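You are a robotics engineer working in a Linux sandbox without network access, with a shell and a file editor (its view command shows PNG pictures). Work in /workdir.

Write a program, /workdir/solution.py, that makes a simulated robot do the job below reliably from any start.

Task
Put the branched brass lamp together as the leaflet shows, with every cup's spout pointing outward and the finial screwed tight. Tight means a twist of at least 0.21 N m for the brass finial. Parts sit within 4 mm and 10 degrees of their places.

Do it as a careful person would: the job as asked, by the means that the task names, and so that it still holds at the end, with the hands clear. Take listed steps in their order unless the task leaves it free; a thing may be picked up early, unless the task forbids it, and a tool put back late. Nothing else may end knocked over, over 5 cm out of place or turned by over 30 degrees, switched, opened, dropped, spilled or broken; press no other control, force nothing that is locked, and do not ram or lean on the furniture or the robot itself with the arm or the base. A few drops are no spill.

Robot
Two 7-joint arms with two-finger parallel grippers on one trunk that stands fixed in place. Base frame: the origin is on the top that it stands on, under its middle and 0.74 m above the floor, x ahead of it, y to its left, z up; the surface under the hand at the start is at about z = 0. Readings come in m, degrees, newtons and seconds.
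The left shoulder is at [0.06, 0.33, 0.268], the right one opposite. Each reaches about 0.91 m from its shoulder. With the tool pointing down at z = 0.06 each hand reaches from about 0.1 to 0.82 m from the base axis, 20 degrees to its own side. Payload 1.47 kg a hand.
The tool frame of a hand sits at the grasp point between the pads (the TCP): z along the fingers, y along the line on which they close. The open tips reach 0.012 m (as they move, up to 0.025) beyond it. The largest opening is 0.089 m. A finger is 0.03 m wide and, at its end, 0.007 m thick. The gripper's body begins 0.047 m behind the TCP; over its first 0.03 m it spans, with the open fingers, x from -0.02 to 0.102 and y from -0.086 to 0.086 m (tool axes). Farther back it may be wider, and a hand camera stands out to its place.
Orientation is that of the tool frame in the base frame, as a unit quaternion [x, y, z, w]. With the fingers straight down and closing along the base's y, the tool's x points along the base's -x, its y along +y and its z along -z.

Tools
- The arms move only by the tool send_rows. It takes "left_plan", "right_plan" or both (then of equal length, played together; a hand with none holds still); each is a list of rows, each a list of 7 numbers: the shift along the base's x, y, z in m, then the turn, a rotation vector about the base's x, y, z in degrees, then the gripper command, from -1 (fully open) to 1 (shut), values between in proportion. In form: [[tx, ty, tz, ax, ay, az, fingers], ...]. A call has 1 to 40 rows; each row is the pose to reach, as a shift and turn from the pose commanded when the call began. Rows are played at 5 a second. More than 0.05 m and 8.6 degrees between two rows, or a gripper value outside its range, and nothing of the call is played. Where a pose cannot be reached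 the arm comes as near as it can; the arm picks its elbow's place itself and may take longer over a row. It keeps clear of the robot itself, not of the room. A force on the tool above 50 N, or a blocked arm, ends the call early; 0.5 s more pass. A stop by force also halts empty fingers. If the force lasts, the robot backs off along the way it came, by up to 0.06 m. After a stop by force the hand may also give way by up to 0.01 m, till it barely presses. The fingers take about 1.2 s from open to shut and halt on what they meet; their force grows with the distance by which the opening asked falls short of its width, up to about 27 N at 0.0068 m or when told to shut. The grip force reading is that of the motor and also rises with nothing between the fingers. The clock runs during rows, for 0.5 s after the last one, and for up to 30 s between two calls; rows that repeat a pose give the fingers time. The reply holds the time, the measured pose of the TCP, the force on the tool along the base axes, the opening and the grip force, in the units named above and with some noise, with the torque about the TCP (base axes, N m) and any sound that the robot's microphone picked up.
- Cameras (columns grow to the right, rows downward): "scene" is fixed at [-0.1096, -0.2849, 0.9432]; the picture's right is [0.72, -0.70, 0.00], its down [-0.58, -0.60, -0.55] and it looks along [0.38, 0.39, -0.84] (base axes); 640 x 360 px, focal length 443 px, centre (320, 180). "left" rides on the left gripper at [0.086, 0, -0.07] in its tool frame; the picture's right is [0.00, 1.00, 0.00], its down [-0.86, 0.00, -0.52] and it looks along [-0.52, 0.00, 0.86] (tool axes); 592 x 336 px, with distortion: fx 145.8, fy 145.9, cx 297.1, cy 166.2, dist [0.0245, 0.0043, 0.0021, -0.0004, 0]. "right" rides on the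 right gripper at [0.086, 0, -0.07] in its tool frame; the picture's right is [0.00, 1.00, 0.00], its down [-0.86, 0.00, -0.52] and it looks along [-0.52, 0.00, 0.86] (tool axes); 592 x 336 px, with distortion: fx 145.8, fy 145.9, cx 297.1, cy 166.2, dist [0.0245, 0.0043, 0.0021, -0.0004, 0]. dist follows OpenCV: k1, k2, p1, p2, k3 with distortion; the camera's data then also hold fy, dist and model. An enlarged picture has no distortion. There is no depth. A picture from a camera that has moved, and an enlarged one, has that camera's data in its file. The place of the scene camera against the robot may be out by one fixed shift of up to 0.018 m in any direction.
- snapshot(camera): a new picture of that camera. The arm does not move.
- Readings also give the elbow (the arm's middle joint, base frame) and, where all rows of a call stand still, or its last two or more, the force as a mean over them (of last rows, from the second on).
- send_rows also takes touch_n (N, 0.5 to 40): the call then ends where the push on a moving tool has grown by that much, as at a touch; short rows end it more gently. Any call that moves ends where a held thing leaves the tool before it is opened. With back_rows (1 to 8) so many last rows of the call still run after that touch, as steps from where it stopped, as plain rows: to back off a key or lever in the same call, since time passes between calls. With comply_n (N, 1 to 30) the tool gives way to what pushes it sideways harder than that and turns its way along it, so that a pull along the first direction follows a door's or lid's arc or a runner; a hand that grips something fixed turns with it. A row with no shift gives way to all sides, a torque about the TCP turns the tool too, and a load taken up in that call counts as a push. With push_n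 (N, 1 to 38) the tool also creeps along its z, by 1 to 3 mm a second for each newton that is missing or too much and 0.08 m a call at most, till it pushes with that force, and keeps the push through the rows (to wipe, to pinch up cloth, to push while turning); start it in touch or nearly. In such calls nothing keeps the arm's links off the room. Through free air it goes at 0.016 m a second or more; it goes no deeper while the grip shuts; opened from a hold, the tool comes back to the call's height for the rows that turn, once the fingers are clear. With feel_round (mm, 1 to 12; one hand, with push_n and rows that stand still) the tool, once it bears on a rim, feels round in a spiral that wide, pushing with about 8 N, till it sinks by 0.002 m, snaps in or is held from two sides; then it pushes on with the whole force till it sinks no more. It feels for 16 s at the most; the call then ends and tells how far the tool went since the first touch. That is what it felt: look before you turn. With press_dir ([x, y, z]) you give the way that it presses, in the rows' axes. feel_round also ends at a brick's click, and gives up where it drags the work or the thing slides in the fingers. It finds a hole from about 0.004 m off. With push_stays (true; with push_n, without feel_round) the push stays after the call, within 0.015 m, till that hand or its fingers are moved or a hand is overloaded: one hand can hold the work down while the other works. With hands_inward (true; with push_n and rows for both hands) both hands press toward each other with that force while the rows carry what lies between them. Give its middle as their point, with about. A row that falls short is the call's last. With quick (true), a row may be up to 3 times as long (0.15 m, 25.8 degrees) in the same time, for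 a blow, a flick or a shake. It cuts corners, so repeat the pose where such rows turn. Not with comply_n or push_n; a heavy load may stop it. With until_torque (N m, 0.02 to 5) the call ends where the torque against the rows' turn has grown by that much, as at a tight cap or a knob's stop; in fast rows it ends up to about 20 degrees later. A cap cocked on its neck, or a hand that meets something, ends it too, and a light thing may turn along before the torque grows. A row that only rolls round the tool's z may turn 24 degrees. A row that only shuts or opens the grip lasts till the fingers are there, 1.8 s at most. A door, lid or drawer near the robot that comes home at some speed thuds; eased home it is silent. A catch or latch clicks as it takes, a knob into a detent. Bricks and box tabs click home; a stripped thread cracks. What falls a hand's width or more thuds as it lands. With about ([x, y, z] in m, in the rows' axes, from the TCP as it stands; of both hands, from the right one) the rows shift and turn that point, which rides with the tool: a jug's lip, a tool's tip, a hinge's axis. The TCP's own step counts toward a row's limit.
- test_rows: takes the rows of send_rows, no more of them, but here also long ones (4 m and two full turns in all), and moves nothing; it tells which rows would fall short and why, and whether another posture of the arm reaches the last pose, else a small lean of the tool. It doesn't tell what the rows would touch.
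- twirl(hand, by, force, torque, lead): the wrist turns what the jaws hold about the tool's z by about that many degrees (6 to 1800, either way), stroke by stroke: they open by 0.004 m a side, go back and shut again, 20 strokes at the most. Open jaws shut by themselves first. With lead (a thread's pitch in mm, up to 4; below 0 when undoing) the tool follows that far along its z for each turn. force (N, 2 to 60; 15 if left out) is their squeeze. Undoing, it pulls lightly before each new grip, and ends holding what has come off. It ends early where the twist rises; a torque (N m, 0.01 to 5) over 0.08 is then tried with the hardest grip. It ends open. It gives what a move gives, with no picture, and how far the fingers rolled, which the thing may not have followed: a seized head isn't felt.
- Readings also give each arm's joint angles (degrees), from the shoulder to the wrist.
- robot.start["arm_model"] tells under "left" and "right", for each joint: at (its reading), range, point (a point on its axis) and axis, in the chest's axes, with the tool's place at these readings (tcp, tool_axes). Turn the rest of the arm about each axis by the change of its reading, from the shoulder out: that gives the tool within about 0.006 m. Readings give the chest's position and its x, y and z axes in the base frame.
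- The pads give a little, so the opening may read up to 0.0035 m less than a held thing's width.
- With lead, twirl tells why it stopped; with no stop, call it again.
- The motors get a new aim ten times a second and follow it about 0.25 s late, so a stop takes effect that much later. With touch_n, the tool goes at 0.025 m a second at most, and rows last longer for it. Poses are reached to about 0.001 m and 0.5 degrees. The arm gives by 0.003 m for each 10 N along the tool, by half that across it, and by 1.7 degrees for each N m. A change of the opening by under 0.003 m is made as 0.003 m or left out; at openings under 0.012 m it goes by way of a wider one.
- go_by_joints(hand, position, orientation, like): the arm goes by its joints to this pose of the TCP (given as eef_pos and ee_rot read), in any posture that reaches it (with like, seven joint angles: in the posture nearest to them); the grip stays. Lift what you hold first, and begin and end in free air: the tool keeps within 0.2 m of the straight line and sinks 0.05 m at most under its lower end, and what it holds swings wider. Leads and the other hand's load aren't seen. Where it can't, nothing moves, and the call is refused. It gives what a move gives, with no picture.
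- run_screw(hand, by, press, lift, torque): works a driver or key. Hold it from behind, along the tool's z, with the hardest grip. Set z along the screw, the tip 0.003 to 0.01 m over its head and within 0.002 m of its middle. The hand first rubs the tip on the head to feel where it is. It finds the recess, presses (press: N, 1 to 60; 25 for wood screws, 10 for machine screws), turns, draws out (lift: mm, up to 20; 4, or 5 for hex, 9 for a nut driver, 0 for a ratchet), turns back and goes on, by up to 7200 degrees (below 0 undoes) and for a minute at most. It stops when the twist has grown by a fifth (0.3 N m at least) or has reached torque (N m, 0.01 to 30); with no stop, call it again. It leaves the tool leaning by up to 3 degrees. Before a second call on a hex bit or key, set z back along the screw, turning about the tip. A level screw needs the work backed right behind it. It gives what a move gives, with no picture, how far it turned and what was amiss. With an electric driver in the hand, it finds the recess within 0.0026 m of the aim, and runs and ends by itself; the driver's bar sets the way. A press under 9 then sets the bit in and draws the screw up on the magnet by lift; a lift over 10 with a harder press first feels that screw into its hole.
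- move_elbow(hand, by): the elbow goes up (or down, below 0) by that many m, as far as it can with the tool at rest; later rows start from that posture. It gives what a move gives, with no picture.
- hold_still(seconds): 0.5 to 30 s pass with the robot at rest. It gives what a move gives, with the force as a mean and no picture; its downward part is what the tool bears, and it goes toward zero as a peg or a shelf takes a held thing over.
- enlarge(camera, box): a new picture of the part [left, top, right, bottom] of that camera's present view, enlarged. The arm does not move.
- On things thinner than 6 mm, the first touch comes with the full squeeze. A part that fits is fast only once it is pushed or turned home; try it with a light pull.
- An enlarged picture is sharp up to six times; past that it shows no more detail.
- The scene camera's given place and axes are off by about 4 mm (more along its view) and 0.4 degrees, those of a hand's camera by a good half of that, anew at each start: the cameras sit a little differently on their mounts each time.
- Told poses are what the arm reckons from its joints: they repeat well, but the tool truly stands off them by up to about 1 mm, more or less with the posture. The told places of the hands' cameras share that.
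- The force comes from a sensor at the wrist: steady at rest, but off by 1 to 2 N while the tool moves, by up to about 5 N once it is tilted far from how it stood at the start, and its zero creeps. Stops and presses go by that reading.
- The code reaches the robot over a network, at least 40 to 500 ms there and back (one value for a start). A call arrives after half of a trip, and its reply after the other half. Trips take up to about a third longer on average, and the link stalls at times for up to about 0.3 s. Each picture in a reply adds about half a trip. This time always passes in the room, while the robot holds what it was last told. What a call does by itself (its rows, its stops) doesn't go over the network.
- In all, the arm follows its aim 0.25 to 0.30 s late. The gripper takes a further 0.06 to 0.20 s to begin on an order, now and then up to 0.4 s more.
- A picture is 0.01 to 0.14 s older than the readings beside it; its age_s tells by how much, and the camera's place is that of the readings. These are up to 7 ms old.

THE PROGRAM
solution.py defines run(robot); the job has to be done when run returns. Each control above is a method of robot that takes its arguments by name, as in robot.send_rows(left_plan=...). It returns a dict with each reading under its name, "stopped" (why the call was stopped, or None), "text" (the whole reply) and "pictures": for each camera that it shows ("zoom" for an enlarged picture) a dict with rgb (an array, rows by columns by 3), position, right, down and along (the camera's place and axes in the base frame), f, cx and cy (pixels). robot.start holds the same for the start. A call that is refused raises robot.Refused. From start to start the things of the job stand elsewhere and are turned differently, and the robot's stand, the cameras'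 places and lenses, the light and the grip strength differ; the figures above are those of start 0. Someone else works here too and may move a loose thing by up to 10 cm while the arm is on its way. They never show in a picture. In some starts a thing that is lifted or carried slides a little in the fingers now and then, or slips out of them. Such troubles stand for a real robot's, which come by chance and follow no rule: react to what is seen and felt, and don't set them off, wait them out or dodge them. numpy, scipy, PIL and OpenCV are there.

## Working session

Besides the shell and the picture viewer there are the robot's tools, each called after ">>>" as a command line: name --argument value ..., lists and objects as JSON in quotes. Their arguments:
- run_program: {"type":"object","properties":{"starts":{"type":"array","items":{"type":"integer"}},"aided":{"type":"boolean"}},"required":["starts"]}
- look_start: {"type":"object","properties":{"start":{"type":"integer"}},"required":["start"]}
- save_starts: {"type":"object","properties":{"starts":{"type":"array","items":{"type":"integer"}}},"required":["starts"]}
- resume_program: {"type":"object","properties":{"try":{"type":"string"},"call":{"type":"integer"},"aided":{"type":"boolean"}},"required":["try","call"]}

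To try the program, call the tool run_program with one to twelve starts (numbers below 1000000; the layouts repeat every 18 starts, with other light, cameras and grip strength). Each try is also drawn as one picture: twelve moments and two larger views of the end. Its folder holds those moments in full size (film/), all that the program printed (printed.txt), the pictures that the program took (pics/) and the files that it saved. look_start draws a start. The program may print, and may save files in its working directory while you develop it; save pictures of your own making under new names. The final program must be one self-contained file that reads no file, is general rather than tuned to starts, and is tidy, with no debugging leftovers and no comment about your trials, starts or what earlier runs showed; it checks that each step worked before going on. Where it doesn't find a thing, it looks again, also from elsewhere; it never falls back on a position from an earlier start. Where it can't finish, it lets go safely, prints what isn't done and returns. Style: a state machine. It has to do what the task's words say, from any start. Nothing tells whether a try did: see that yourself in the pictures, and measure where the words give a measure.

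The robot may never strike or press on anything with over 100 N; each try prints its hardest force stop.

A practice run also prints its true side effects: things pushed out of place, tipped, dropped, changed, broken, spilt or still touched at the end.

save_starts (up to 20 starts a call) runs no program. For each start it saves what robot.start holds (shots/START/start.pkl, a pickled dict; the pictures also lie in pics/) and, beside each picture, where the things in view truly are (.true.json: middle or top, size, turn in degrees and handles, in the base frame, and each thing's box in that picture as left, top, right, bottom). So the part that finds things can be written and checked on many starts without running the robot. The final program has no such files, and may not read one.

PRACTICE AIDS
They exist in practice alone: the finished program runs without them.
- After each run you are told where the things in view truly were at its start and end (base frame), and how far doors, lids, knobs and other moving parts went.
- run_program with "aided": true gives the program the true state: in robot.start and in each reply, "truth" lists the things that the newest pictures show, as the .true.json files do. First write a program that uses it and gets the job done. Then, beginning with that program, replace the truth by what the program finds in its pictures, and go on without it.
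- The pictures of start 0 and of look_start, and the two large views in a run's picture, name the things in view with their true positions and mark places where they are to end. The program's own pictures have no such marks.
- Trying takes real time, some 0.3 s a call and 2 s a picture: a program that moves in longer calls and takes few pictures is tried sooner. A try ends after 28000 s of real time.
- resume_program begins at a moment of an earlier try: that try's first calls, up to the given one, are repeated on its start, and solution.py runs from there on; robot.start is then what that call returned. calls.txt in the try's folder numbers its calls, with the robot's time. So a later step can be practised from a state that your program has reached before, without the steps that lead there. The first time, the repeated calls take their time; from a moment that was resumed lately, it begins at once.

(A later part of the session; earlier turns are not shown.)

>>> run_program --starts '[4,7,9,10,13,14]' --aided true

```text
start 4: the program ran to its end; ended at 482 s after 305 calls; force stops 0; side effects: lamp arm is still touched; picture: runs/013_start4/film.png
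truly, at the start (base frame, m): brass lamp foot middle [0.309, 0.018, 0.118], turned -90.0 degrees; thick brass stem middle [0.366, 0.202, 0.029], turned -96.0 degrees; brass hub middle [0.38, 0.296, 0.014], turned -96.0 degrees; slim brass stem middle [0.39, 0.385, 0.034], turned -96.0 degrees; wide brass ring middle [0.261, 0.206, 0.011], turned -96.0 degrees; brass oil dish middle [0.36, -0.173, 0.016], turned -93.0 degrees; small brass bead middle [0.371, -0.279, 0.012], turned -93.0 degrees; lamp arm middle [0.175, -0.307, 0.032], turned -67.0 degrees; oil cup middle [0.196, -0.209, 0.02], turned -3.0 degrees; lamp arm middle [0.246, -0.314, 0.034], turned -93.0 degrees; oil cup middle [0.2, -0.136, 0.02], turned -3.0 degrees; lamp arm middle [0.431, -0.415, 0.018], turned 14.0 degrees; oil cup middle [0.265, -0.178, 0.02], turned -3.0 degrees; lamp arm middle [0.216, 0.387, 0.034], turned 84.0 degrees; oil cup middle [0.2, 0.286, 0.02], turned -6.0 degrees; lamp arm middle [0.361, 0.401, 0.013], turned 63.0 degrees
truly, at the end (base frame, m): brass lamp foot middle [0.309, 0.018, 0.118], turned -90.0 degrees; thick brass stem middle [0.309, 0.019, 0.065], turned -51.0 degrees; brass hub middle [0.309, 0.018, 0.1], turned -46.0 degrees; slim brass stem middle [0.309, 0.018, 0.14], turned -99.0 degrees; wide brass ring middle [0.261, 0.206, 0.011], turned -96.0 degrees; brass oil dish middle [0.36, -0.173, 0.016], turned -93.0 degrees; small brass bead middle [0.371, -0.279, 0.012], turned -93.0 degrees; lamp arm middle [0.265, -0.052, 0.172], turned -48.0 degrees; oil cup middle [0.196, -0.209, 0.02], turned -3.0 degrees; lamp arm middle [0.352, -0.027, 0.116], turned -46.0 degrees; oil cup middle [0.2, -0.136, 0.02], turned -3.0 degrees; lamp arm middle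 [0.431, -0.415, 0.018], turned 14.0 degrees; oil cup middle [0.265, -0.178, 0.02], turned -3.0 degrees; oil cup middle [0.2, 0.286, 0.02], turned -6.0 degrees; lamp arm middle [0.361, 0.401, 0.013], turned 63.0 degrees; oil cup middle [0.192, 0.214, 0.02], turned -6.0 degrees
thread: the thick stem does not go home
plug: the arm is not seen in the fingers
plug: the arm is not seen in the fingers
plug: the arm is not seen in the fingers
plug: the arm is not seen in the fingers
plug: the arm is not seen in the fingers

start 7: the program ran to its end; ended at 602 s after 312 calls; force stops 0; side effects: none; picture: runs/013_start7/film.png
truly, at the start (base frame, m): brass lamp foot middle [0.357, 0.094, 0.118], turned -85.0 degrees; thick brass stem middle [0.435, 0.27, 0.029], turned -90.0 degrees; brass hub middle [0.438, 0.365, 0.014], turned -90.0 degrees; slim brass stem middle [0.438, 0.455, 0.034], turned -90.0 degrees; wide brass ring middle [0.33, 0.262, 0.011], turned -90.0 degrees; brass oil dish middle [0.398, -0.115, 0.016], turned -81.0 degrees; small brass bead middle [0.431, -0.216, 0.012], turned -81.0 degrees; lamp arm middle [0.267, -0.284, 0.034], turned -81.0 degrees; oil cup middle [0.246, -0.185, 0.02], turned 9.0 degrees; lamp arm middle [0.316, -0.276, 0.034], turned -81.0 degrees; oil cup middle [0.234, -0.113, 0.02], turned 9.0 degrees; lamp arm middle [0.52, -0.221, 0.009], turned -100.0 degrees; oil cup middle [0.306, -0.14, 0.02], turned 9.0 degrees; lamp arm middle [0.267, 0.471, 0.035], turned -93.0 degrees; oil cup middle [0.26, 0.335, 0.02], turned 0.0 degrees; lamp arm middle [0.176, 0.451, 0.018], turned -131.0 degrees
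truly, at the end (base frame, m): brass lamp foot middle [0.357, 0.094, 0.118], turned -85.0 degrees; thick brass stem middle [0.356, 0.094, 0.065], turned 1.0 degrees; brass hub middle [0.356, 0.093, 0.1], turned -90.0 degrees; slim brass stem middle [0.357, 0.093, 0.14], turned -110.0 degrees; wide brass ring middle [0.356, 0.094, 0.177], turned -39.0 degrees; brass oil dish middle [0.357, 0.093, 0.196], turned -36.0 degrees; small brass bead middle [0.356, 0.093, 0.216], turned -99.0 degrees; lamp arm middle [0.267, -0.284, 0.034], turned -81.0 degrees; oil cup middle [0.246, -0.185, 0.02], turned 9.0 degrees; lamp arm middle [0.316, -0.276, 0.034], turned -81.0 degrees; oil cup middle [0.234, -0.113, 0.02], turned 9.0 degrees; lamp arm middle [0.52, -0.221, 0.009], turned -100.0 degrees; oil cup middle [0.306, -0.14, 0.02], turned 9.0 degrees; lamp arm middle [0.267, 0.471, 0.035], turned -93.0 degrees; oil cup middle [0.26, 0.335, 0.02], turned 0.0 degrees; lamp arm middle [0.176, 0.451, 0.018], turned -131.0 degrees
thread: the rod is not where it was

start 9: the program ran to its end; ended at 1076 s after 701 calls; force stops 0; side effects: none; picture: runs/013_start9/film.png
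truly, at the start (base frame, m): brass lamp foot middle [0.327, 0.071, 0.118], turned -74.0 degrees; thick brass stem middle [0.435, 0.241, 0.029], turned -93.0 degrees; brass hub middle [0.443, 0.336, 0.014], turned -93.0 degrees; slim brass stem middle [0.448, 0.426, 0.034], turned -93.0 degrees; wide brass ring middle [0.329, 0.239, 0.011], turned -93.0 degrees; brass oil dish middle [0.426, -0.142, 0.016], turned -90.0 degrees; small brass bead middle [0.442, -0.247, 0.012], turned -90.0 degrees; lamp arm middle [0.205, -0.246, 0.018], turned -95.0 degrees; oil cup middle [0.265, -0.188, 0.02], turned 0.0 degrees; lamp arm middle [0.291, -0.361, 0.028], turned -167.0 degrees; oil cup middle [0.265, -0.115, 0.02], turned 0.0 degrees; lamp arm middle [0.4, -0.415, 0.018], turned 13.0 degrees; oil cup middle [0.332, -0.153, 0.02], turned 0.0 degrees; lamp arm middle [0.274, 0.417, 0.034], turned 87.0 degrees; oil cup middle [0.264, 0.316, 0.02], turned -3.0 degrees; lamp arm middle [0.2, 0.475, 0.019], turned 161.0 degrees
truly, at the end (base frame, m): brass lamp foot middle [0.327, 0.071, 0.118], turned -74.0 degrees; thick brass stem middle [0.328, 0.071, 0.065], turned -18.0 degrees; brass hub middle [0.328, 0.071, 0.1], turned 29.0 degrees; slim brass stem middle [0.327, 0.071, 0.14], turned -91.0 degrees; wide brass ring middle [0.328, 0.071, 0.177], turned -158.0 degrees; brass oil dish middle [0.328, 0.071, 0.196], turned -22.0 degrees; small brass bead middle [0.327, 0.072, 0.216], turned -62.0 degrees; lamp arm middle [0.327, 0.008, 0.116], turned -91.0 degrees; oil cup middle [0.238, 0.124, 0.139], turned 148.0 degrees; lamp arm middle [0.273, 0.04, 0.116], turned -151.0 degrees; oil cup middle [0.417, 0.018, 0.139], turned -29.0 degrees; lamp arm middle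 [0.274, 0.102, 0.116], turned 149.0 degrees; oil cup middle [0.328, 0.175, 0.139], turned 90.0 degrees; lamp arm middle [0.381, 0.039, 0.116], turned -31.0 degrees; oil cup middle [0.237, 0.02, 0.139], turned -152.0 degrees; lamp arm middle [0.328, 0.133, 0.116], turned 89.0 degrees

start 10: the program ran to its end; ended at 577 s after 457 calls; force stops 0; side effects: lamp arm is still touched; picture: runs/013_start10/film.png
truly, at the start (base frame, m): brass lamp foot middle [0.246, 0.139, 0.118], turned -71.0 degrees; thick brass stem middle [0.391, 0.313, 0.029], turned -87.0 degrees; brass hub middle [0.388, 0.408, 0.014], turned -87.0 degrees; slim brass stem middle [0.382, 0.498, 0.034], turned -87.0 degrees; wide brass ring middle [0.286, 0.299, 0.011], turned -87.0 degrees; brass oil dish middle [0.357, -0.061, 0.016], turned -86.0 degrees; small brass bead middle [0.38, -0.165, 0.012], turned -86.0 degrees; lamp arm middle [0.408, 0.055, 0.018], turned 89.0 degrees; oil cup middle [0.199, -0.117, 0.02], turned 4.0 degrees; lamp arm middle [0.26, -0.215, 0.034], turned -86.0 degrees; oil cup middle [0.194, -0.044, 0.02], turned 4.0 degrees; lamp arm middle [0.464, -0.146, 0.018], turned -93.0 degrees; oil cup middle [0.263, -0.078, 0.02], turned 4.0 degrees; oil cup middle [0.212, 0.367, 0.02], turned 3.0 degrees; lamp arm middle [0.261, 0.472, 0.034], turned 93.0 degrees; oil cup middle [0.217, 0.295, 0.02], turned 3.0 degrees
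truly, at the end (base frame, m): brass lamp foot middle [0.246, 0.139, 0.118], turned -71.0 degrees; thick brass stem middle [0.246, 0.139, 0.065], turned -161.0 degrees; brass hub middle [0.246, 0.14, 0.1], turned 179.0 degrees; slim brass stem middle [0.246, 0.14, 0.14], turned -67.0 degrees; wide brass ring middle [0.286, 0.299, 0.011], turned -87.0 degrees; brass oil dish middle [0.357, -0.061, 0.016], turned -86.0 degrees; small brass bead middle [0.38, -0.165, 0.012], turned -86.0 degrees; lamp arm middle [0.308, 0.139, 0.116], turned -1.0 degrees; oil cup middle [0.199, -0.117, 0.02], turned 4.0 degrees; lamp arm middle [0.276, 0.086, 0.116], turned -61.0 degrees; oil cup middle [0.194, -0.044, 0.02], turned 4.0 degrees; lamp arm middle [0.214, 0.087, 0.116], turned -121.0 degrees; oil cup middle [0.263, -0.078, 0.02], turned 4.0 degrees; lamp arm middle [0.069, -0.166, 0.34], turned 38.0 degrees; oil cup middle [0.212, 0.367, 0.02], turned 3.0 degrees; lamp arm middle [0.278, 0.194, 0.116], turned 59.0 degrees
pick: the slim stem slipped
set_down: go_by_joints was refused: it found no way there; nothing moved
set_down: the left hand did not get there: None
set_down: the left hand did not get there: None
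set_down: the left hand did not get there: None
set_down: the left hand did not get there: None

start 13: the program ran to its end; ended at 789 s after 564 calls; force stops 0; side effects: lamp cup is still touched; picture: runs/013_start13/film.png
truly, at the start (base frame, m): brass lamp foot middle [0.257, 0.038, 0.118], turned -88.0 degrees; thick brass stem middle [0.385, 0.22, 0.029], turned -90.0 degrees; brass hub middle [0.388, 0.315, 0.014], turned -90.0 degrees; slim brass stem middle [0.388, 0.405, 0.034], turned -90.0 degrees; wide brass ring middle [0.28, 0.212, 0.011], turned -90.0 degrees; brass oil dish middle [0.372, -0.2, 0.016], turned -90.0 degrees; small brass bead middle [0.388, -0.305, 0.012], turned -90.0 degrees; lamp arm middle [0.208, -0.442, 0.019], turned -41.0 degrees; oil cup middle [0.21, -0.245, 0.02], turned 0.0 degrees; lamp arm middle [0.304, -0.102, 0.018], turned -165.0 degrees; oil cup middle [0.21, -0.172, 0.02], turned 0.0 degrees; lamp arm middle [0.282, -0.394, 0.027], turned -90.0 degrees; oil cup middle [0.277, -0.21, 0.02], turned 0.0 degrees; lamp arm middle [0.34, 0.156, 0.018], turned -165.0 degrees; oil cup middle [0.21, 0.285, 0.02], turned 0.0 degrees; lamp arm middle [0.253, 0.394, 0.025], turned -107.0 degrees
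truly, at the end (base frame, m): brass lamp foot middle [0.257, 0.038, 0.118], turned -88.0 degrees; thick brass stem middle [0.257, 0.037, 0.065], turned 0.0 degrees; brass hub middle [0.257, 0.037, 0.1], turned -90.0 degrees; slim brass stem middle [0.256, 0.038, 0.14], turned -84.0 degrees; wide brass ring middle [0.28, 0.212, 0.011], turned -90.0 degrees; brass oil dish middle [0.372, -0.2, 0.016], turned -90.0 degrees; small brass bead middle [0.388, -0.305, 0.012], turned -90.0 degrees; lamp arm middle [0.203, 0.069, 0.116], turned 150.0 degrees; lamp arm middle [0.256, -0.025, 0.116], turned -90.0 degrees; oil cup middle [0.257, 0.141, 0.139], turned 89.0 degrees; lamp arm middle [0.257, 0.1, 0.116], turned 90.0 degrees; oil cup middle [0.21, 0.285, 0.14], turned 0.0 degrees; lamp arm middle [0.202, 0.006, 0.116], turned -150.0 degrees; lamp arm middle [0.311, 0.068, 0.116], turned 30.0 degrees; oil cup middle [0.256, -0.066, 0.139], turned -89.0 degrees; brass finial middle [0.388, -0.375, 0.035], turned -90.0 degrees
thread: the thick stem does not go home
pick: the left hand did not get there: None
carry: the right hand did not get there: None
carry: the right hand did not get there: None
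carry: the right hand did not get there: None
carry: the right hand did not get there: None
carry: the right hand did not get there: None

start 14: the program ran to its end; ended at 501 s after 368 calls; force stops 0; side effects: lamp arm is still touched; picture: runs/013_start14/film.png
truly, at the start (base frame, m): brass lamp foot middle [0.269, -0.004, 0.118], turned -92.0 degrees; thick brass stem middle [0.385, 0.22, 0.029], turned -90.0 degrees; brass hub middle [0.388, 0.315, 0.014], turned -90.0 degrees; slim brass stem middle [0.388, 0.405, 0.034], turned -90.0 degrees; wide brass ring middle [0.28, 0.212, 0.011], turned -90.0 degrees; brass oil dish middle [0.366, -0.185, 0.016], turned -91.0 degrees; small brass bead middle [0.38, -0.29, 0.012], turned -91.0 degrees; lamp arm middle [0.14, -0.429, 0.009], turned -4.0 degrees; oil cup middle [0.204, -0.227, 0.02], turned -1.0 degrees; lamp arm middle [0.337, -0.439, 0.019], turned -104.0 degrees; oil cup middle [0.205, -0.154, 0.02], turned -1.0 degrees; lamp arm middle [0.457, -0.375, 0.018], turned -65.0 degrees; oil cup middle [0.271, -0.193, 0.02], turned -1.0 degrees; lamp arm middle [0.372, 0.137, 0.018], turned -7.0 degrees; oil cup middle [0.21, 0.285, 0.02], turned 0.0 degrees; lamp arm middle [0.265, 0.387, 0.034], turned 90.0 degrees
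truly, at the end (base frame, m): brass lamp foot middle [0.269, -0.004, 0.118], turned -92.0 degrees; thick brass stem middle [0.269, -0.004, 0.065], turned -151.0 degrees; brass hub middle [0.269, -0.003, 0.1], turned -91.0 degrees; slim brass stem middle [0.269, -0.003, 0.14], turned -91.0 degrees; wide brass ring middle [0.28, 0.212, 0.011], turned -90.0 degrees; brass oil dish middle [0.366, -0.185, 0.016], turned -91.0 degrees; small brass bead middle [0.38, -0.29, 0.012], turned -91.0 degrees; lamp arm middle [0.089, 0.193, 0.223], turned -60.0 degrees; lamp arm middle [0.27, 0.059, 0.116], turned 89.0 degrees; oil cup middle [0.205, -0.154, 0.02], turned -1.0 degrees; lamp arm middle [0.268, -0.066, 0.116], turned -91.0 degrees; oil cup middle [0.271, -0.193, 0.02], turned -1.0 degrees; lamp arm middle [0.323, 0.027, 0.116], turned 29.0 degrees; oil cup middle [0.21, 0.285, 0.02], turned 0.0 degrees; lamp arm middle [0.322, -0.035, 0.116], turned -31.0 degrees; oil cup middle [0.21, 0.212, 0.02], turned 0.0 degrees
carry: the right hand did not get there: None
carry: the right hand did not get there: None
carry: the right hand did not get there: None
carry: the right hand did not get there: None
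carry: the right hand did not get there: None
```

```bash
cd /workdir && ls && ls src exp runs && wc -l src/*.py && cat build.sh
```

```text
build.sh
dev.py
devu.py
exp
log.txt
m0.png
m1.png
mont.py
pics
runs
shots
solution.py
src
start0
t1.py
t10.py
t11.py
t12.py
t13.py
t14.py
t15.py
t16.py
t17.py
t18.py
t2.py
t3.py
t4.py
t5.py
t6.py
t7.py
t8.py
t9.py
exp:
e1.py
e2.py
e3.py
e4.py
e5.py
e6.py
e7.py
kin0.py
lib0.py
log.py
state.py

runs:
002_start7
003_start4
004_start7
005_start3
006_start7
007_start5
008_start3
009_start6
010_start11
010_start12
010_start17
010_start2
010_start5
010_start8
011_start0
011_start1
011_start2
011_start3
011_start4
011_start5
011_start6
011_start7
011_start8
012_start4
012_start7
012_start9
013_start10
013_start13
013_start14
013_start4
013_start7
013_start9

src:
10_geometry.py
20_mesh.py
30_parts.py
40_vision.py
45_finding.py
50_kinematics.py
60_hand.py
65_space.py
70_table.py
75_arms.py
80_job.py
   94 src/10_geometry.py
   96 src/20_mesh.py
  153 src/30_parts.py
  212 src/40_vision.py
  190 src/45_finding.py
   56 src/50_kinematics.py
  198 src/60_hand.py
  161 src/65_space.py
   81 src/70_table.py
   65 src/75_arms.py
  265 src/80_job.py
 1571 total
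#!/bin/bash
cd /workdir
if [ $# -eq 0 ]; then cat src/[0-9]*.py | grep -v 'TRACE(' > solution.py; else cat src/[0-9]*.py exp/state.py exp/log.py "$@" > solution.py; fi
python3 -c "import ast;ast.parse(open('solution.py').read())"
```

```bash
cd /workdir && cat src/80_job.py
```

```text
# ---------------------------------------------------------------- the job

HOVER = 0.06
ARM_STANDING = turn(EY, 6.5)


def around(thing, margin=0.01):
    """The corners of a box round a thing."""
    points = thing.kind.shape.points
    return thing.pose(corners(*np.c_[points.min(0) - margin, points.max(0) + margin]))


class Job:
    """The state machine: each state is a method that returns the next state."""

    def __init__(self, robot):
        self.arms = Arms(Link(robot))
        self.table = self.arms.table
        self.hand = self.arms.hands[0]
        self.thing = None
        self.stance = None
        self.surveys = 0
        self.troubles = 0
        self.failed = []

    @property
    def to_do(self):
        return lacking(LEAFLET_ORDER, self.table.lamp)

    def run(self, state):
        while state:
            TRACE('state', self, state)
            try:
                state = state()
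            except Trouble as trouble:
                print(f'{state.__name__}: {trouble}')
                self.troubles += 1
                state = self.recover if self.troubles < 5 else None

    def prepare(self):
        """Lift both hands clear, take them to their sides and calibrate their cameras."""
        for hand in self.arms.hands:
            hand.glide(hand.pose.shifted(0.06 * UP))
            hand.glide(Pose([min(hand.pose.p[0], 0.5), hand.pose.p[1], 0.39], hand.pose.R))
        for hand in sorted(self.arms.hands, key=lambda hand: -hand.side * hand.pose.p[1]):
            for y, azimuth in [(0.55, 165), (0.45, 120), (0.5, 0)]:
                self.arms.travel(hand, Pose([0.36, y * hand.side, 0.4], facing(azimuth * hand.side)))
                if hand.calibrate():
                    break
        return self.survey

    def survey(self):
        """Look over the table and find whatever is missing."""
        table = self.table
        zones = [self.arms.photograph(hand, self.surveys) for hand in (self.hand, self.arms.other(self.hand))]
        self.surveys += 1
        if not table.of(LEAFLET):
            leaflet = find_leaflet([views[-1] for views, _, _ in zones])
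            table.things += [leaflet, Thing(WALL, leaflet.pose)]
            table.things += [tray for zone in zones for tray in find_trays(*zone)]
        known = table.of(LEAFLET, FOOT, *LEAFLET_ORDER)
        found = find_parts(zones, lacking([FOOT, *LEAFLET_ORDER], known), known)
        table.things += found
        if self.surveys == 1:
            table.things += [Thing(HOLDER, cup.pose) for cup in table.of(CUP)]
        table.lamp = table.lamp or table.of(FOOT)
        return self.carry if self.hand.held else self.choose

    def aims(self, thing):
        """Where a part may be put, best first: in the lamp, else upright on the table, else at least in the open."""
        yield self.table.places(thing.kind), thing.kind.lean
        space = self.arms.space(self.hand, thing)
        yield self.table.spots(space, thing, ARM_STANDING if thing.kind is ARM else np.eye(3)), 60
        yield [pose for roll in (-90, 90) for pose in self.table.spots(space, thing, turn(EX, roll))], 180

    def choose(self):
        """Decide which part comes next, which hand takes it and how."""
        if not self.to_do:
            return None
        things = self.table.loose(self.to_do[0])
        if not things:
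            raise Trouble(f'no {self.to_do[0].name} is in sight')
        for thing in sorted(things, key=lambda t: (t is not self.thing) * np.linalg.norm(t.middle - self.table.foot.pose.p)):
            for places, lean in self.aims(thing):
                bound, choice = np.inf, None
                for hand in sorted(self.arms.hands, key=lambda hand: -hand.side * thing.middle[1]):
                    extra = 0.3 * (hand is not self.hand) + 4 * max(-hand.side * thing.middle[1], 0)
                    stance = plan_picking(self.arms.space(hand), self.arms.space(hand, thing), thing, places, lean,
                                          self.failed, bound - extra)
                    if stance:
                        bound, choice = stance.price + extra, (hand, thing, stance)
                if choice:
                    self.hand, self.thing, self.stance = choice
                    return self.pick
        raise Trouble(f'no way was found to take the {self.to_do[0].name}')

    def pick(self):
        """Make sure of the part from close by, grip it and lift it."""
        hand, thing, table = self.hand, self.thing, self.table
        kind, grip, lift = thing.kind, thing.pose.inv() * self.stance.pose, HOVER * way_up(self.stance.pose)
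        self.failed.append(self.stance.pose)
        hand.set_jaws(kind.width + JAW_ROOM)
        self.arms.send(hand, self.stance.pose.shifted(lift), self.stance.joints)
        view = hand.look(around(thing, 0.03))
        if not table.refit([view], thing):
            table.things.remove(thing)
            return self.survey
        for other in table.loose(*TRAYS, *LEAFLET_ORDER):
            if other is not thing and np.linalg.norm(other.middle - thing.middle) < other.kind.shape.radius + 0.07:
                table.refit([view], other)
        pose = thing.pose * grip
        if self.arms.space(hand).crowding(pose, self.stance.joints, kind.width + JAW_ROOM, 0.0002) == np.inf:
            return self.choose
        hand.glide(pose.shifted(0.75 * lift))
        if hand.feel(pose, 4) > 0.002:
            raise Trouble(f'the hand met something on its way to the {kind.name}')
        hand.set_jaws(0)
        if abs(hand.width - kind.width) > 0.003:
            raise Trouble(f'the fingers missed the {kind.name}')
        grasp = hand.pose.inv() * thing.pose
        hand.held, hand.grasp = thing, grasp.shifted(-grasp(kind.grip)[1] * EY)
        table.things.remove(thing)
        hand.glide(hand.pose.shifted(lift), 0.012)
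        hand.regard(hand.look(around(Thing(kind, hand.load))))
        return self.carry

    def carry(self):
        """Take the held part over the lamp, if it can be fitted as it is held."""
        hand, kind = self.hand, self.hand.held.kind
        self.stance = plan_placing(self.arms.space(hand), kind, hand.grasp, self.table.places(kind), kind.lean + 6,
                                   least=0.0004)
        if not self.stance:
            return self.set_down
        lowest = (self.stance.pose * hand.grasp)(kind.shape.points)[:, 2].min()
        self.arms.send(hand, self.stance.pose.shifted((ROD_TOP + 0.025 - lowest) * UP), self.stance.joints)
        return self.thread if kind.seat else self.plug

    def thread(self):
        """Find the tip of the rod from two sides and lower the held part over it."""
        hand, kind, over = self.hand, self.hand.held.kind, self.hand.pose
        tip = Thing(ROD_TIP, Pose(self.table.foot.pose.p))
        views = []
        for side in (-1, 1):
            hand.glide(over.shifted(level(over.R @ [-0.03, 0.045 * side, 0])))
            views.append(hand.look(np.vstack([around(tip), around(Thing(kind, hand.load))]), 3))
            hand.regard(views[-1])
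        result = fit(views, ROD_TIP.shape, tip.pose, spread([0.004, 0.004, 0.0015], [0.1, 0.1, 0]), tries=100)
        TRACE('measure', tip, views, result)
        if result.found < 0.65:
            raise Trouble('the rod is not where it was')
        top = result.pose(ROD_TOP * UP)
        self.table.move_lamp(top - self.table.foot.pose.p)
        place = Pose(top + (kind.seat - ROD_TOP) * UP, turn(UP, hand.load.yaw))
        self.insert(place, ROD_TOP - kind.seat)
        return self.screw if kind is FINIAL else self.let_go

    def plug(self):
        """Find the hole in the hub or the socket of the arm, and lower the held part into it."""
        hand, kind, table = self.hand, self.hand.held.kind, self.table
        place, hub = self.stance.pose * hand.grasp, table.fitted(HUB)[0]
        view = hand.look(around(table.foot, 0.03))
        result = table.measure([view], table.foot, spread([0.003, 0.003, 0.0005], [0.1, 0.1, 0]))
        if result.found < 0.55:
            raise Trouble('the lamp is not where it was')
        support = hub if kind is ARM else min(table.fitted(ARM), key=lambda arm: np.linalg.norm(arm.middle - place.p))
        seat = support.pose.inv() * place
        table.move_lamp(result.pose.p - table.foot.pose.p)
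        views = []
        for height in (0.06, 0.028 if kind is ARM else 0.04):
            hand.glide(hand.bringing((support.pose * seat).shifted(height * UP)))
            views.append(hand.look(np.vstack([around(support), around(Thing(kind, hand.load))]), 3))
            hand.regard(views[-1])
            doubt = spread([0.0015, 0.0015, 0.001], [0.2, 0.2, 4] if kind is ARM else [2, 2, 3])
            result = table.measure(views, support, doubt)
            if result.found < 0.55:
                raise Trouble(f'the {support.kind.name} is not where it was')
            if kind is ARM:
                table.move_hub(result.pose)
            support.pose = result.pose
        place = support.pose * seat
        self.insert(Pose(place.p, turn(UP, place.yaw)), 0.015 if kind is ARM else 0.014)
        return self.let_go

    def insert(self, place, depth):
        """Lower the held part to its place, over or into something that begins so far above that."""
        hand, kind = self.hand, self.hand.held.kind
        hand.glide(hand.bringing(place.shifted((depth + 0.012) * UP)))
        hand.glide(hand.bringing(place.shifted((depth + 0.004) * UP)))
        short = hand.feel(hand.bringing(place.shifted((depth - 0.006) * UP)), 2.5, 0.002)
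        TRACE('entry', self, place, short)
        if kind is FINIAL:
            return
        if short > 0.003:
            hand.follow([hand.pose] * 2, push_n=8, feel_round=3, press_dir=[0, 0, -1])
            TRACE('round', self, place, short)
        for height, newtons, step in [(0.006, 8, 0.005), (-0.003, 3, 0.002)]:
            goal = hand.pose.shifted((place.p[2] + height - hand.load.p[2]) * UP)
            if goal.p[2] < hand.pose.p[2] - 0.001 and hand.feel(goal, newtons, step) > 0.002:
                break
        TRACE('seated', self, place, short)
        if hand.load.p[2] > place.p[2] + 0.003:
            raise Trouble(f'the {kind.name} does not go home')

    def let_go(self):
        """Release the fitted part and see that it sits right."""
        hand, thing = self.hand, self.hand.held
        thing.pose = hand.load
        hand.release()
        self.table.things.append(thing)
        hand.glide(hand.pose.shifted(HOVER * way_up(hand.pose)), 0.012)
        if not self.table.refit([hand.look(around(thing), 3)], thing):
            raise Trouble(f'the {thing.kind.name} is not where it was put')
        self.table.lamp.append(thing)
        self.troubles, self.failed = 0, []
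        return self.choose

    def set_down(self):
        """Put the held part on a free spot, from where it can be gripped anew."""
        hand, thing = self.hand, self.hand.held
        thing.pose = hand.load
        for places, lean in list(self.aims(thing))[1:]:
            stance = plan_placing(self.arms.space(hand), thing.kind, hand.grasp, places, 180, least=0.0004)
            if stance:
                break
        else:
            raise Trouble(f'there is no free spot for the {thing.kind.name}')
        self.arms.send(hand, stance.pose.shifted(0.04 * UP), stance.joints)
        place = stance.pose * hand.grasp
        hand.regard(hand.look(around(Thing(thing.kind, hand.load))))
        hand.glide(hand.bringing(place.shifted(0.008 * UP)))
        hand.feel(hand.bringing(place.shifted(-0.004 * UP)), 1.5, 0.002)
        thing.pose = hand.load
        hand.release()
        self.table.things.append(thing)
        hand.glide(hand.pose.shifted(HOVER * way_up(hand.pose)), 0.012)
        if not self.table.refit([hand.look(around(thing))], thing):
            self.table.things.remove(thing)
            return self.survey
        return self.choose

    def screw(self):
        hand = self.hand
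        for _ in range(4):
            reply = hand.link('twirl', hand=hand.name, by=1800, force=20, torque=0.3, lead=1.25)
            TRACE('twirl', reply['text'])
        return None

    def recover(self):
        """Get clear after a trouble, and go on with the part in the hand or else look for what is missing."""
        hand = self.hand
        hand.link('hold_still', seconds=1)
        if hand.held and hand.width < hand.held.kind.width - 0.007:
            hand.held = None
        if not hand.held:
            hand.set_jaws(max(hand.width, self.thing.kind.width if self.thing else 0) + JAW_ROOM)
        if hand.pose.p[2] < 0.3:
            hand.feel(hand.pose.shifted(HOVER * way_up(hand.pose)), 10)
        if hand.held:
            return self.carry
        return self.survey if lacking(self.to_do[:1], self.table.loose(*LEAFLET_ORDER)) else self.choose


def run(robot):
    job = Job(robot)
    job.run(job.prepare)
```

```bash
cd /workdir && cat src/10_geometry.py src/20_mesh.py src/30_parts.py
```

```text
from functools import lru_cache

import cv2
import numpy as np
from scipy.linalg import block_diag
from scipy.spatial import cKDTree
from scipy.spatial.transform import Rotation

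MM = 0.001
EX, EY, UP = np.eye(3)


# ---------------------------------------------------------------- geometry

def unit(v):
    v = np.asarray(v, float)
    return v / np.maximum(np.linalg.norm(v, axis=-1, keepdims=True), 1e-12)


def turn(axis, degrees):
    return Rotation.from_rotvec(unit(axis) * np.radians(degrees)).as_matrix()


def square(R):
    """The rotation nearest to a rounded matrix."""
    return Rotation.from_matrix(R).as_matrix()


def heading(v):
    return float(np.degrees(np.arctan2(v[1], v[0])))


def towards(degrees):
    return turn(UP, degrees)[:, 0]


def wrap(degrees):
    return (degrees + 180.0) % 360.0 - 180.0


def angle(a, b):
    return float(np.degrees(np.arccos(np.clip(unit(a) @ unit(b), -1, 1))))


def swing(a, b):
    """The smallest rotation that takes direction a to direction b."""
    axis = np.cross(a, b)
    if np.linalg.norm(axis) < 1e-9:
        axis = np.cross(a, EX if abs(unit(a)[0]) < 0.9 else EY)
    return turn(axis, angle(a, b))


def level(v):
    return np.asarray(v, float) * [1, 1, 0]


def corners(x, y, z):
    return np.array([(u, v, w) for u in x for v in y for w in z])


class Pose:
    """A rigid transform: position p and rotation matrix R."""

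    def __init__(self, p=(0, 0, 0), R=np.eye(3)):
        self.p = np.array(p, float)
        self.R = np.array(R, float)

    def __call__(self, points):
        return np.asarray(points) @ self.R.T + self.p

    def __mul__(self, other):
        return Pose(self(other.p), self.R @ other.R)

    def inv(self):
        return Pose(-self.R.T @ self.p, self.R.T)

    def shifted(self, by):
        return Pose(self.p + by, self.R)

    def turned(self, R, about):
        return Pose(R @ (self.p - about) + about, R @ self.R)

    def degrees_to(self, other):
        return float(np.degrees(Rotation.from_matrix(other.R @ self.R.T).magnitude()))

    @property
    def tilt(self):
        return angle(self.R[:, 2], UP)

    @property
    def yaw(self):
        return heading(self.R[:, 0])


# ---------------------------------------------------------------- shapes

def loft(rings):
    """Vertices and triangles of a capped tube through closed rings of points (mm)."""
    rings = np.asarray(rings, float)
    count, n = rings.shape[:2]
    points = np.vstack([rings.reshape(-1, 3), rings[0].mean(0), rings[-1].mean(0)]) * MM
    a = np.arange(n)
    b = (a + 1) % n
    faces = [np.c_[b, a, np.full(n, count * n)],
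             np.c_[a + (count - 1) * n, b + (count - 1) * n, np.full(n, count * n + 1)]]
    for k in np.arange(count - 1) * n:
        faces += [np.c_[k + a, k + b, k + n + b], np.c_[k + a, k + n + b, k + n + a]]
    faces = np.vstack(faces)
    if np.linalg.det(points[faces]).sum() < 0:
        faces = faces[:, ::-1]
    return points, faces


def lathe(profile, n=40, at=(0, 0), bulge=None):
    """A body turned about z from (radius, height) pairs; bulge(angle, r, z) adds to the radius."""
    a = np.arange(n) * 2 * np.pi / n
    rings = []
    for r, z in profile:
        radius = r + (bulge(a, r, z) if bulge else 0)
        rings.append(np.c_[at[0] + radius * np.cos(a), at[1] + radius * np.sin(a), np.full(n, z)])
    return loft(rings)


def box(x, y, z):
    return loft([[(x[0], y[0], h), (x[1], y[0], h), (x[1], y[1], h), (x[0], y[1], h)] for h in z])


def sweep(path, half=4.0, wide=3.87, bevel=0.6):
    """A square bar along a path in the xz plane."""
    path = np.array(path, float)
    d = unit(np.diff(path, axis=0))
    tangents = unit(np.vstack([d[:1], d[:-1] + d[1:], d[-1:]]))
    section = [(half, wide - bevel), (half - bevel, wide), (bevel - half, wide), (-half, wide - bevel)]
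    section += [(a, -b) for a, b in section[::-1]]
    return loft([[(x - a * tz, b, z + a * tx) for a, b in section] for (x, z), (tx, tz) in zip(path, tangents)])


class Shape:
    """A triangle mesh that can tell which of its edges show in a picture."""

    def __init__(self, pieces, openings=(), crease=55):
        starts = np.cumsum([0] + [len(p) for p, _ in pieces])
        self.points = np.vstack([p for p, _ in pieces])
        self.faces = np.vstack([f + s for (_, f), s in zip(pieces, starts)])
        corners = self.points[self.faces]
        self.normals = unit(np.cross(corners[:, 1] - corners[:, 0], corners[:, 2] - corners[:, 0]))
        sides = np.sort(self.faces[:, [0, 1, 1, 2, 2, 0]].reshape(-1, 2), axis=1)
        order = np.lexsort(sides.T)
        self.edges = sides[order[::2]]
        first, second = order[::2] // 3, order[1::2] // 3
        self.flanks = np.stack([self.normals[first], self.normals[second]], 1)
        self.convex = np.einsum('ij,ij->i', self.normals[first],
                                corners[second].mean(1) - corners[first].mean(1)) < 0
        bend = np.einsum('ij,ij->i', self.flanks[:, 0], self.flanks[:, 1])
        self.sharp = self.convex & (bend < np.cos(np.radians(crease)))
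        for outline in openings:
            n = len(outline)
            ring = len(self.points) + np.arange(n)
            self.points = np.vstack([self.points, np.asarray(outline) * MM])
            self.edges = np.vstack([self.edges, np.c_[ring, np.roll(ring, -1)]])
            self.flanks = np.concatenate([self.flanks, np.tile(UP, (n, 2, 1))])
            self.convex = np.r_[self.convex, np.ones(n, bool)]
            self.sharp = np.r_[self.sharp, np.ones(n, bool)]
        self.middle = (self.points.min(0) + self.points.max(0)) / 2
        self.radius = np.linalg.norm(self.points - self.middle, axis=1).max()

    def outline(self, eye, spacing):
        """Evenly spaced samples (edge number, share along it) of the edges that show from eye."""
        a, b = self.points[self.edges[:, 0]], self.points[self.edges[:, 1]]
        sight = unit(eye - (a + b) / 2)
        facing = np.einsum('ijk,ik->ij', self.flanks, sight)
        rim = self.convex & (facing[:, 0] * facing[:, 1] < 0)
        shown = np.flatnonzero(rim | (self.sharp & (facing.min(1) > 0.1)))
        length = np.linalg.norm(np.cross(b - a, sight)[shown], axis=1)
        ends = np.cumsum(length)
        at = np.arange(spacing / 2, ends[-1], spacing)
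        k = np.searchsorted(ends, at)
        return shown[k], 1 - (ends[k] - at) / length[k], rim[shown[k]]

    def cloud(self, spacing):
        """Points spread over the surface, about spacing apart."""
        corners = self.points[self.faces]
        area = np.linalg.norm(np.cross(corners[:, 1] - corners[:, 0], corners[:, 2] - corners[:, 0]), axis=1) / 2
        rng = np.random.default_rng(0)
        count = int(8 * area.sum() / spacing ** 2)
        picked = corners[rng.choice(len(area), count, p=area / area.sum())]
        points = np.einsum('ij,ijk->ik', rng.dirichlet(np.ones(3), count), picked)
        return points[np.unique(np.round(points / spacing), axis=0, return_index=True)[1]]


# ---------------------------------------------------------------- the gripper and the things, in mm

MOUNT = Pose([0.086, 0, -0.07], turn(EY, -31.17) @ turn(UP, 90))


def tip_reach(width):
    """How far the fingertips stand beyond the TCP at an opening."""
    return float(np.interp(width / MM, [0, 15, 30, 45, 60, 75, 88.8], [24.6, 25.1, 24.8, 23.4, 21, 17.1, 12.2])) * MM


def rounded(x, y, corner):
    """The outline of a rectangle with rounded corners."""
    centres = [(x[1] - corner, y[1] - corner), (x[0] + corner, y[1] - corner),
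               (x[0] + corner, y[0] + corner), (x[1] - corner, y[0] + corner)]
    return [(u + corner * np.cos(a), v + corner * np.sin(a))
            for k, (u, v) in enumerate(centres) for a in np.radians(90 * k + np.array([0, 30, 60, 90]))]


def fingers(width):
    tip = tip_reach(width) / MM
    pieces = []
    for side in (-1, 1):
        for half, z, y, corner in [(14.7, (tip - 44.8, tip - 1.4), (0, 2.2), 2.7),
                                   (15, (tip - 46, tip + 0.1), (2.2, 7.35), 2.15),
                                   (8.2, (tip - 50, tip - 10), (7.35, 13.7), 3.2)]:
            pieces.append(loft([[(u, side * (width / MM / 2 + face), v) for u, v in rounded((-half, half), z, corner)]
                                for face in y]))
    return Shape(pieces, crease=120)


def hand_boxes(width):
    """Boxes round the hand, in its tool frame: four for the fingers, then the rest."""
    tip, gap = tip_reach(width) / MM, width / MM / 2
    wide = max(63, gap + 42)
    boxes = [((-x, x), sorted((side * (gap + y[0]), side * (gap + y[1]))), z) for x, y, z in
             [(15, (0, 7.4), (tip - 46, tip)), (8.2, (7.4, 13.7), (tip - 46, tip - 10)),
              (14, (0, 22), (tip - 52, tip - 36))] for side in (-1, 1)]
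    boxes += [((-20, 20), (-wide, wide), (-80, min(tip - 50, -47))), ((-30, 30), (-50, 50), (-80, -47)),
              ((-20, 20), (gap + 14, wide), (-50, tip - 50)), ((-20, 20), (-wide, -gap - 14), (-50, tip - 50)),
              ((-45, 45), (-63, 63), (-170, -80)), ((-57, -30), (-19, 19), (-120, -79)),
              ((76, 111), (-13, 13), (-100, -64)), ((35, 90), (-13, 13), (-130, -84))]
    return np.array(boxes) * MM


def bored(profile, n=40):
    """A turned part with a bore for the rod, chamfered below."""
    return lathe([(4.55, 1.2), (5.75, 0), *profile, (4.55, profile[-1][1]), (4.55, 1.3)], n)


def spout(a, r, z):
    return 9.8 * np.exp(-np.abs(wrap(np.degrees(a))) / 14.65) * np.clip((z - 16.7) / 15.6, 0, 1) ** 1.26 * (r > 12)


def dish_points(a, r, z):
    return 8.2 * np.exp(-np.abs((np.degrees(a) + 36) % 72 - 36) / 6.4) * np.clip((z - 5) / 9.2, 0, 1) * (r > 30)


def rod(start):
    return lathe([(3.8, z) for z in np.linspace(start, 235.1, 5)] + [(2.65, 236)], 24)


def tray(side):
    rings = [[(x, y, z) for x, y in rounded((d - 135, 135 - d), (d - 145, 145 - d), 16 - d)]
             for d, z in [(1, 0), (0, 12), (3, 12), (4, 4)]]
    return Shape([loft(rings), box((-105, 35), sorted((14 * side, 36 * side)), (4, 25.5)),
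                  box((-105, 35), sorted((80 * side, 96 * side)), (4, 17.5))])


class Kind:
    """A sort of thing.

    symmetry: how often it looks alike in a turn (0: round); seat: its height on the rod;
    grip: x and z of the point to grip, the width there and how far the fingertips go past it;
    lean: how many degrees the hand may lean while it fits the part.
    """

    def __init__(self, name, shape, symmetry=0, seat=None, grip=None, lean=55, spacing=0.003):
        self.name, self.shape, self.symmetry, self.seat, self.lean = name, shape, symmetry, seat, lean
        self.cloud = shape.cloud(spacing)
        if grip:
            x, z, self.width, self.depth = np.array(grip) * MM
            self.grip = np.array([x, 0, z])


ROD_TOP = 0.236
TRAY_FLOOR = 0.004
HOLES = [Pose(20 * MM * (towards(a) + UP), turn(UP, a)) for a in range(0, 360, 60)]
HOLE_RIM = 4.2 * MM * np.array([(1, 1, 0), (-1, 1, 0), (-1, -1, 0), (1, -1, 0)])
PEG_TIP = np.array([0, 0, -15]) * MM
SOCKET = Pose(np.array([75.9, 0, 17]) * MM)

FOOT = Kind('foot', Shape([lathe([(73.6, 0), (73.6, 5.2), (70.7, 7.6), (65.5, 8.3), (63.6, 12.8), (55.9, 14.8),
                                  (27.8, 23.4), (19.9, 32.4), (21.2, 34.5), (19, 40)], 72), rod(39)]), spacing=0.004)
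THICK_STEM = Kind('thick stem', Shape([bored([(18, 0), (17.7, 4.1), (12.2, 7.4), (12.5, 9.3), (20.7, 17), (20.7, 28.9),
                                              (12, 38.3), (11.6, 41.5), (16.8, 45.8), (17.1, 50)])]),
                  seat=0.040, grip=(0, 23, 41.4, 10))
HUB = Kind('hub', Shape([bored([(26, 0), (29, 3), (29, 19.4), (28.4, 20)], 48)], [h(HOLE_RIM) / MM for h in HOLES]),
           symmetry=6, seat=0.090, grip=(0, 11.5, 58, 6))
SLIM_STEM = Kind('slim stem', Shape([bored([(12.3, 0), (12.4, 5.8), (8.9, 10.1), (10.3, 31.7), (15.7, 41.4),
                                            (15.6, 52.2), (10.5, 56.5), (11, 60)])]),
                 seat=0.110, grip=(0, 47, 31.4, 11))
ARM = Kind('arm', Shape([sweep([(0.4, 4), (1.1, 11.3), (2, 15.7), (3.5, 18.5), (6, 21), (14.1, 24.7), (17.8, 25.4),
                                (21.7, 24.8), (25.6, 23.2), (28.8, 20), (35.6, 8.3), (38, 4.4), (41.7, 1.5),
                                (45.1, -0.2), (65, -4.3), (68, -4.5), (70.9, -3.3), (73.6, -0.8), (74.9, 3.3),
                                (75.8, 12.3)]),
                         sweep([(0, -15), (0, 0.5)], 3.87, 3.9, 0.5), box((-4.1, 7.9), (-4.5, 4.5), (0, 4.5)),
                         lathe([(6.2, 12), (11.4, 17.2), (11.4, 30.9), (9.45, 30.9), (9.45, 17)], 32, (75.9, 0))],
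                        crease=60),
           symmetry=1, grip=(75.9, 24, 22.8, 9), lean=25, spacing=0.0025)
CUP = Kind('cup', Shape([lathe([(7, 0), (8, 1), (8, 16.7), (19.2, 21.9), (20.7, 25.9), (20.7, 32.3), (18.7, 32.3),
                                (18.2, 25.9), (10, 21.9)], 72, bulge=spout)]),
           symmetry=1, grip=(0, 29, 41.4, 9), lean=25)
RING = Kind('ring', Shape([bored([(11.4, 0), (20.6, 2.8), (20.5, 11.3), (10.4, 14)])]),
            seat=0.170, grip=(0, 7, 41, 5.5))
DISH = Kind('dish', Shape([lathe([(4.55, 1.2), (5.75, 0), (20, 0), (42, 5), (48.3, 14.2), (46.1, 14.2), (40, 6),
                                  (12.25, 4), (12.25, 24), (4.55, 24), (4.55, 1.3)], 90, bulge=dish_points)]),
            symmetry=5, seat=0.184, grip=(0, 15, 24.5, 7))
BEAD = Kind('bead', Shape([bored([(10, 0), (14.2, 3.4), (14.2, 12.7), (10.2, 16)])]),
            seat=0.208, grip=(0, 8, 28.4, 5.5))
FINIAL = Kind('finial', Shape([lathe([(4.55, 10), (4.55, 1.2), (5.75, 0), (11.1, 0), (11, 5), (16, 11.2),
                                      (15.9, 23.5), (7.1, 34.4), (8.9, 40.7), (1.5, 63.3)])], crease=35),
              seat=0.224, grip=(0, 17, 32, 9), lean=1)
LEAFLET_ORDER = [THICK_STEM, HUB, SLIM_STEM, *6 * [ARM], *6 * [CUP], RING, DISH, BEAD, FINIAL]

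ROD_TIP = Kind('tip of the rod', Shape([rod(205)]))
TRAYS = [Kind('tray', tray(side), spacing=0.003) for side in (1, -1)]
HOLDER = Kind('cup holder', Shape([lathe([(16, 0), (16, 15)])]))
LEAFLET = Kind('leaflet', Shape([loft([[(0, y, 3), (149, y, 261), (195, y, 0)] for y in (-210, 210)])]), spacing=0.008)
WALL = Kind('wall', Shape([box((195, 200), (-900, 900), (0, 700))]), spacing=0.025)
POST = Kind('post', Shape([lathe([(50, 0), (50, 110)]),
                           loft([[(x + dx, y, z) for x, y in rounded((-25, 25), (-25, 25), 20)]
                                 for dx, z in [(0, 110), (-180, 800)]])]), spacing=0.008)
PEDESTAL = Kind('pedestal', Shape([lathe([(64, 0), (64, 12), (48, 16), (50, 180), (50, 320)])]), spacing=0.006)


class Thing:
    def __init__(self, kind, pose):
        self.kind, self.pose = kind, pose
        self.fitted = False

    @property
    def middle(self):
        return self.pose(self.kind.shape.middle)

    @property
    def body(self):
        return self.kind.shape, self.pose

    @property
    def points(self):
        return self.pose(self.kind.cloud)
```

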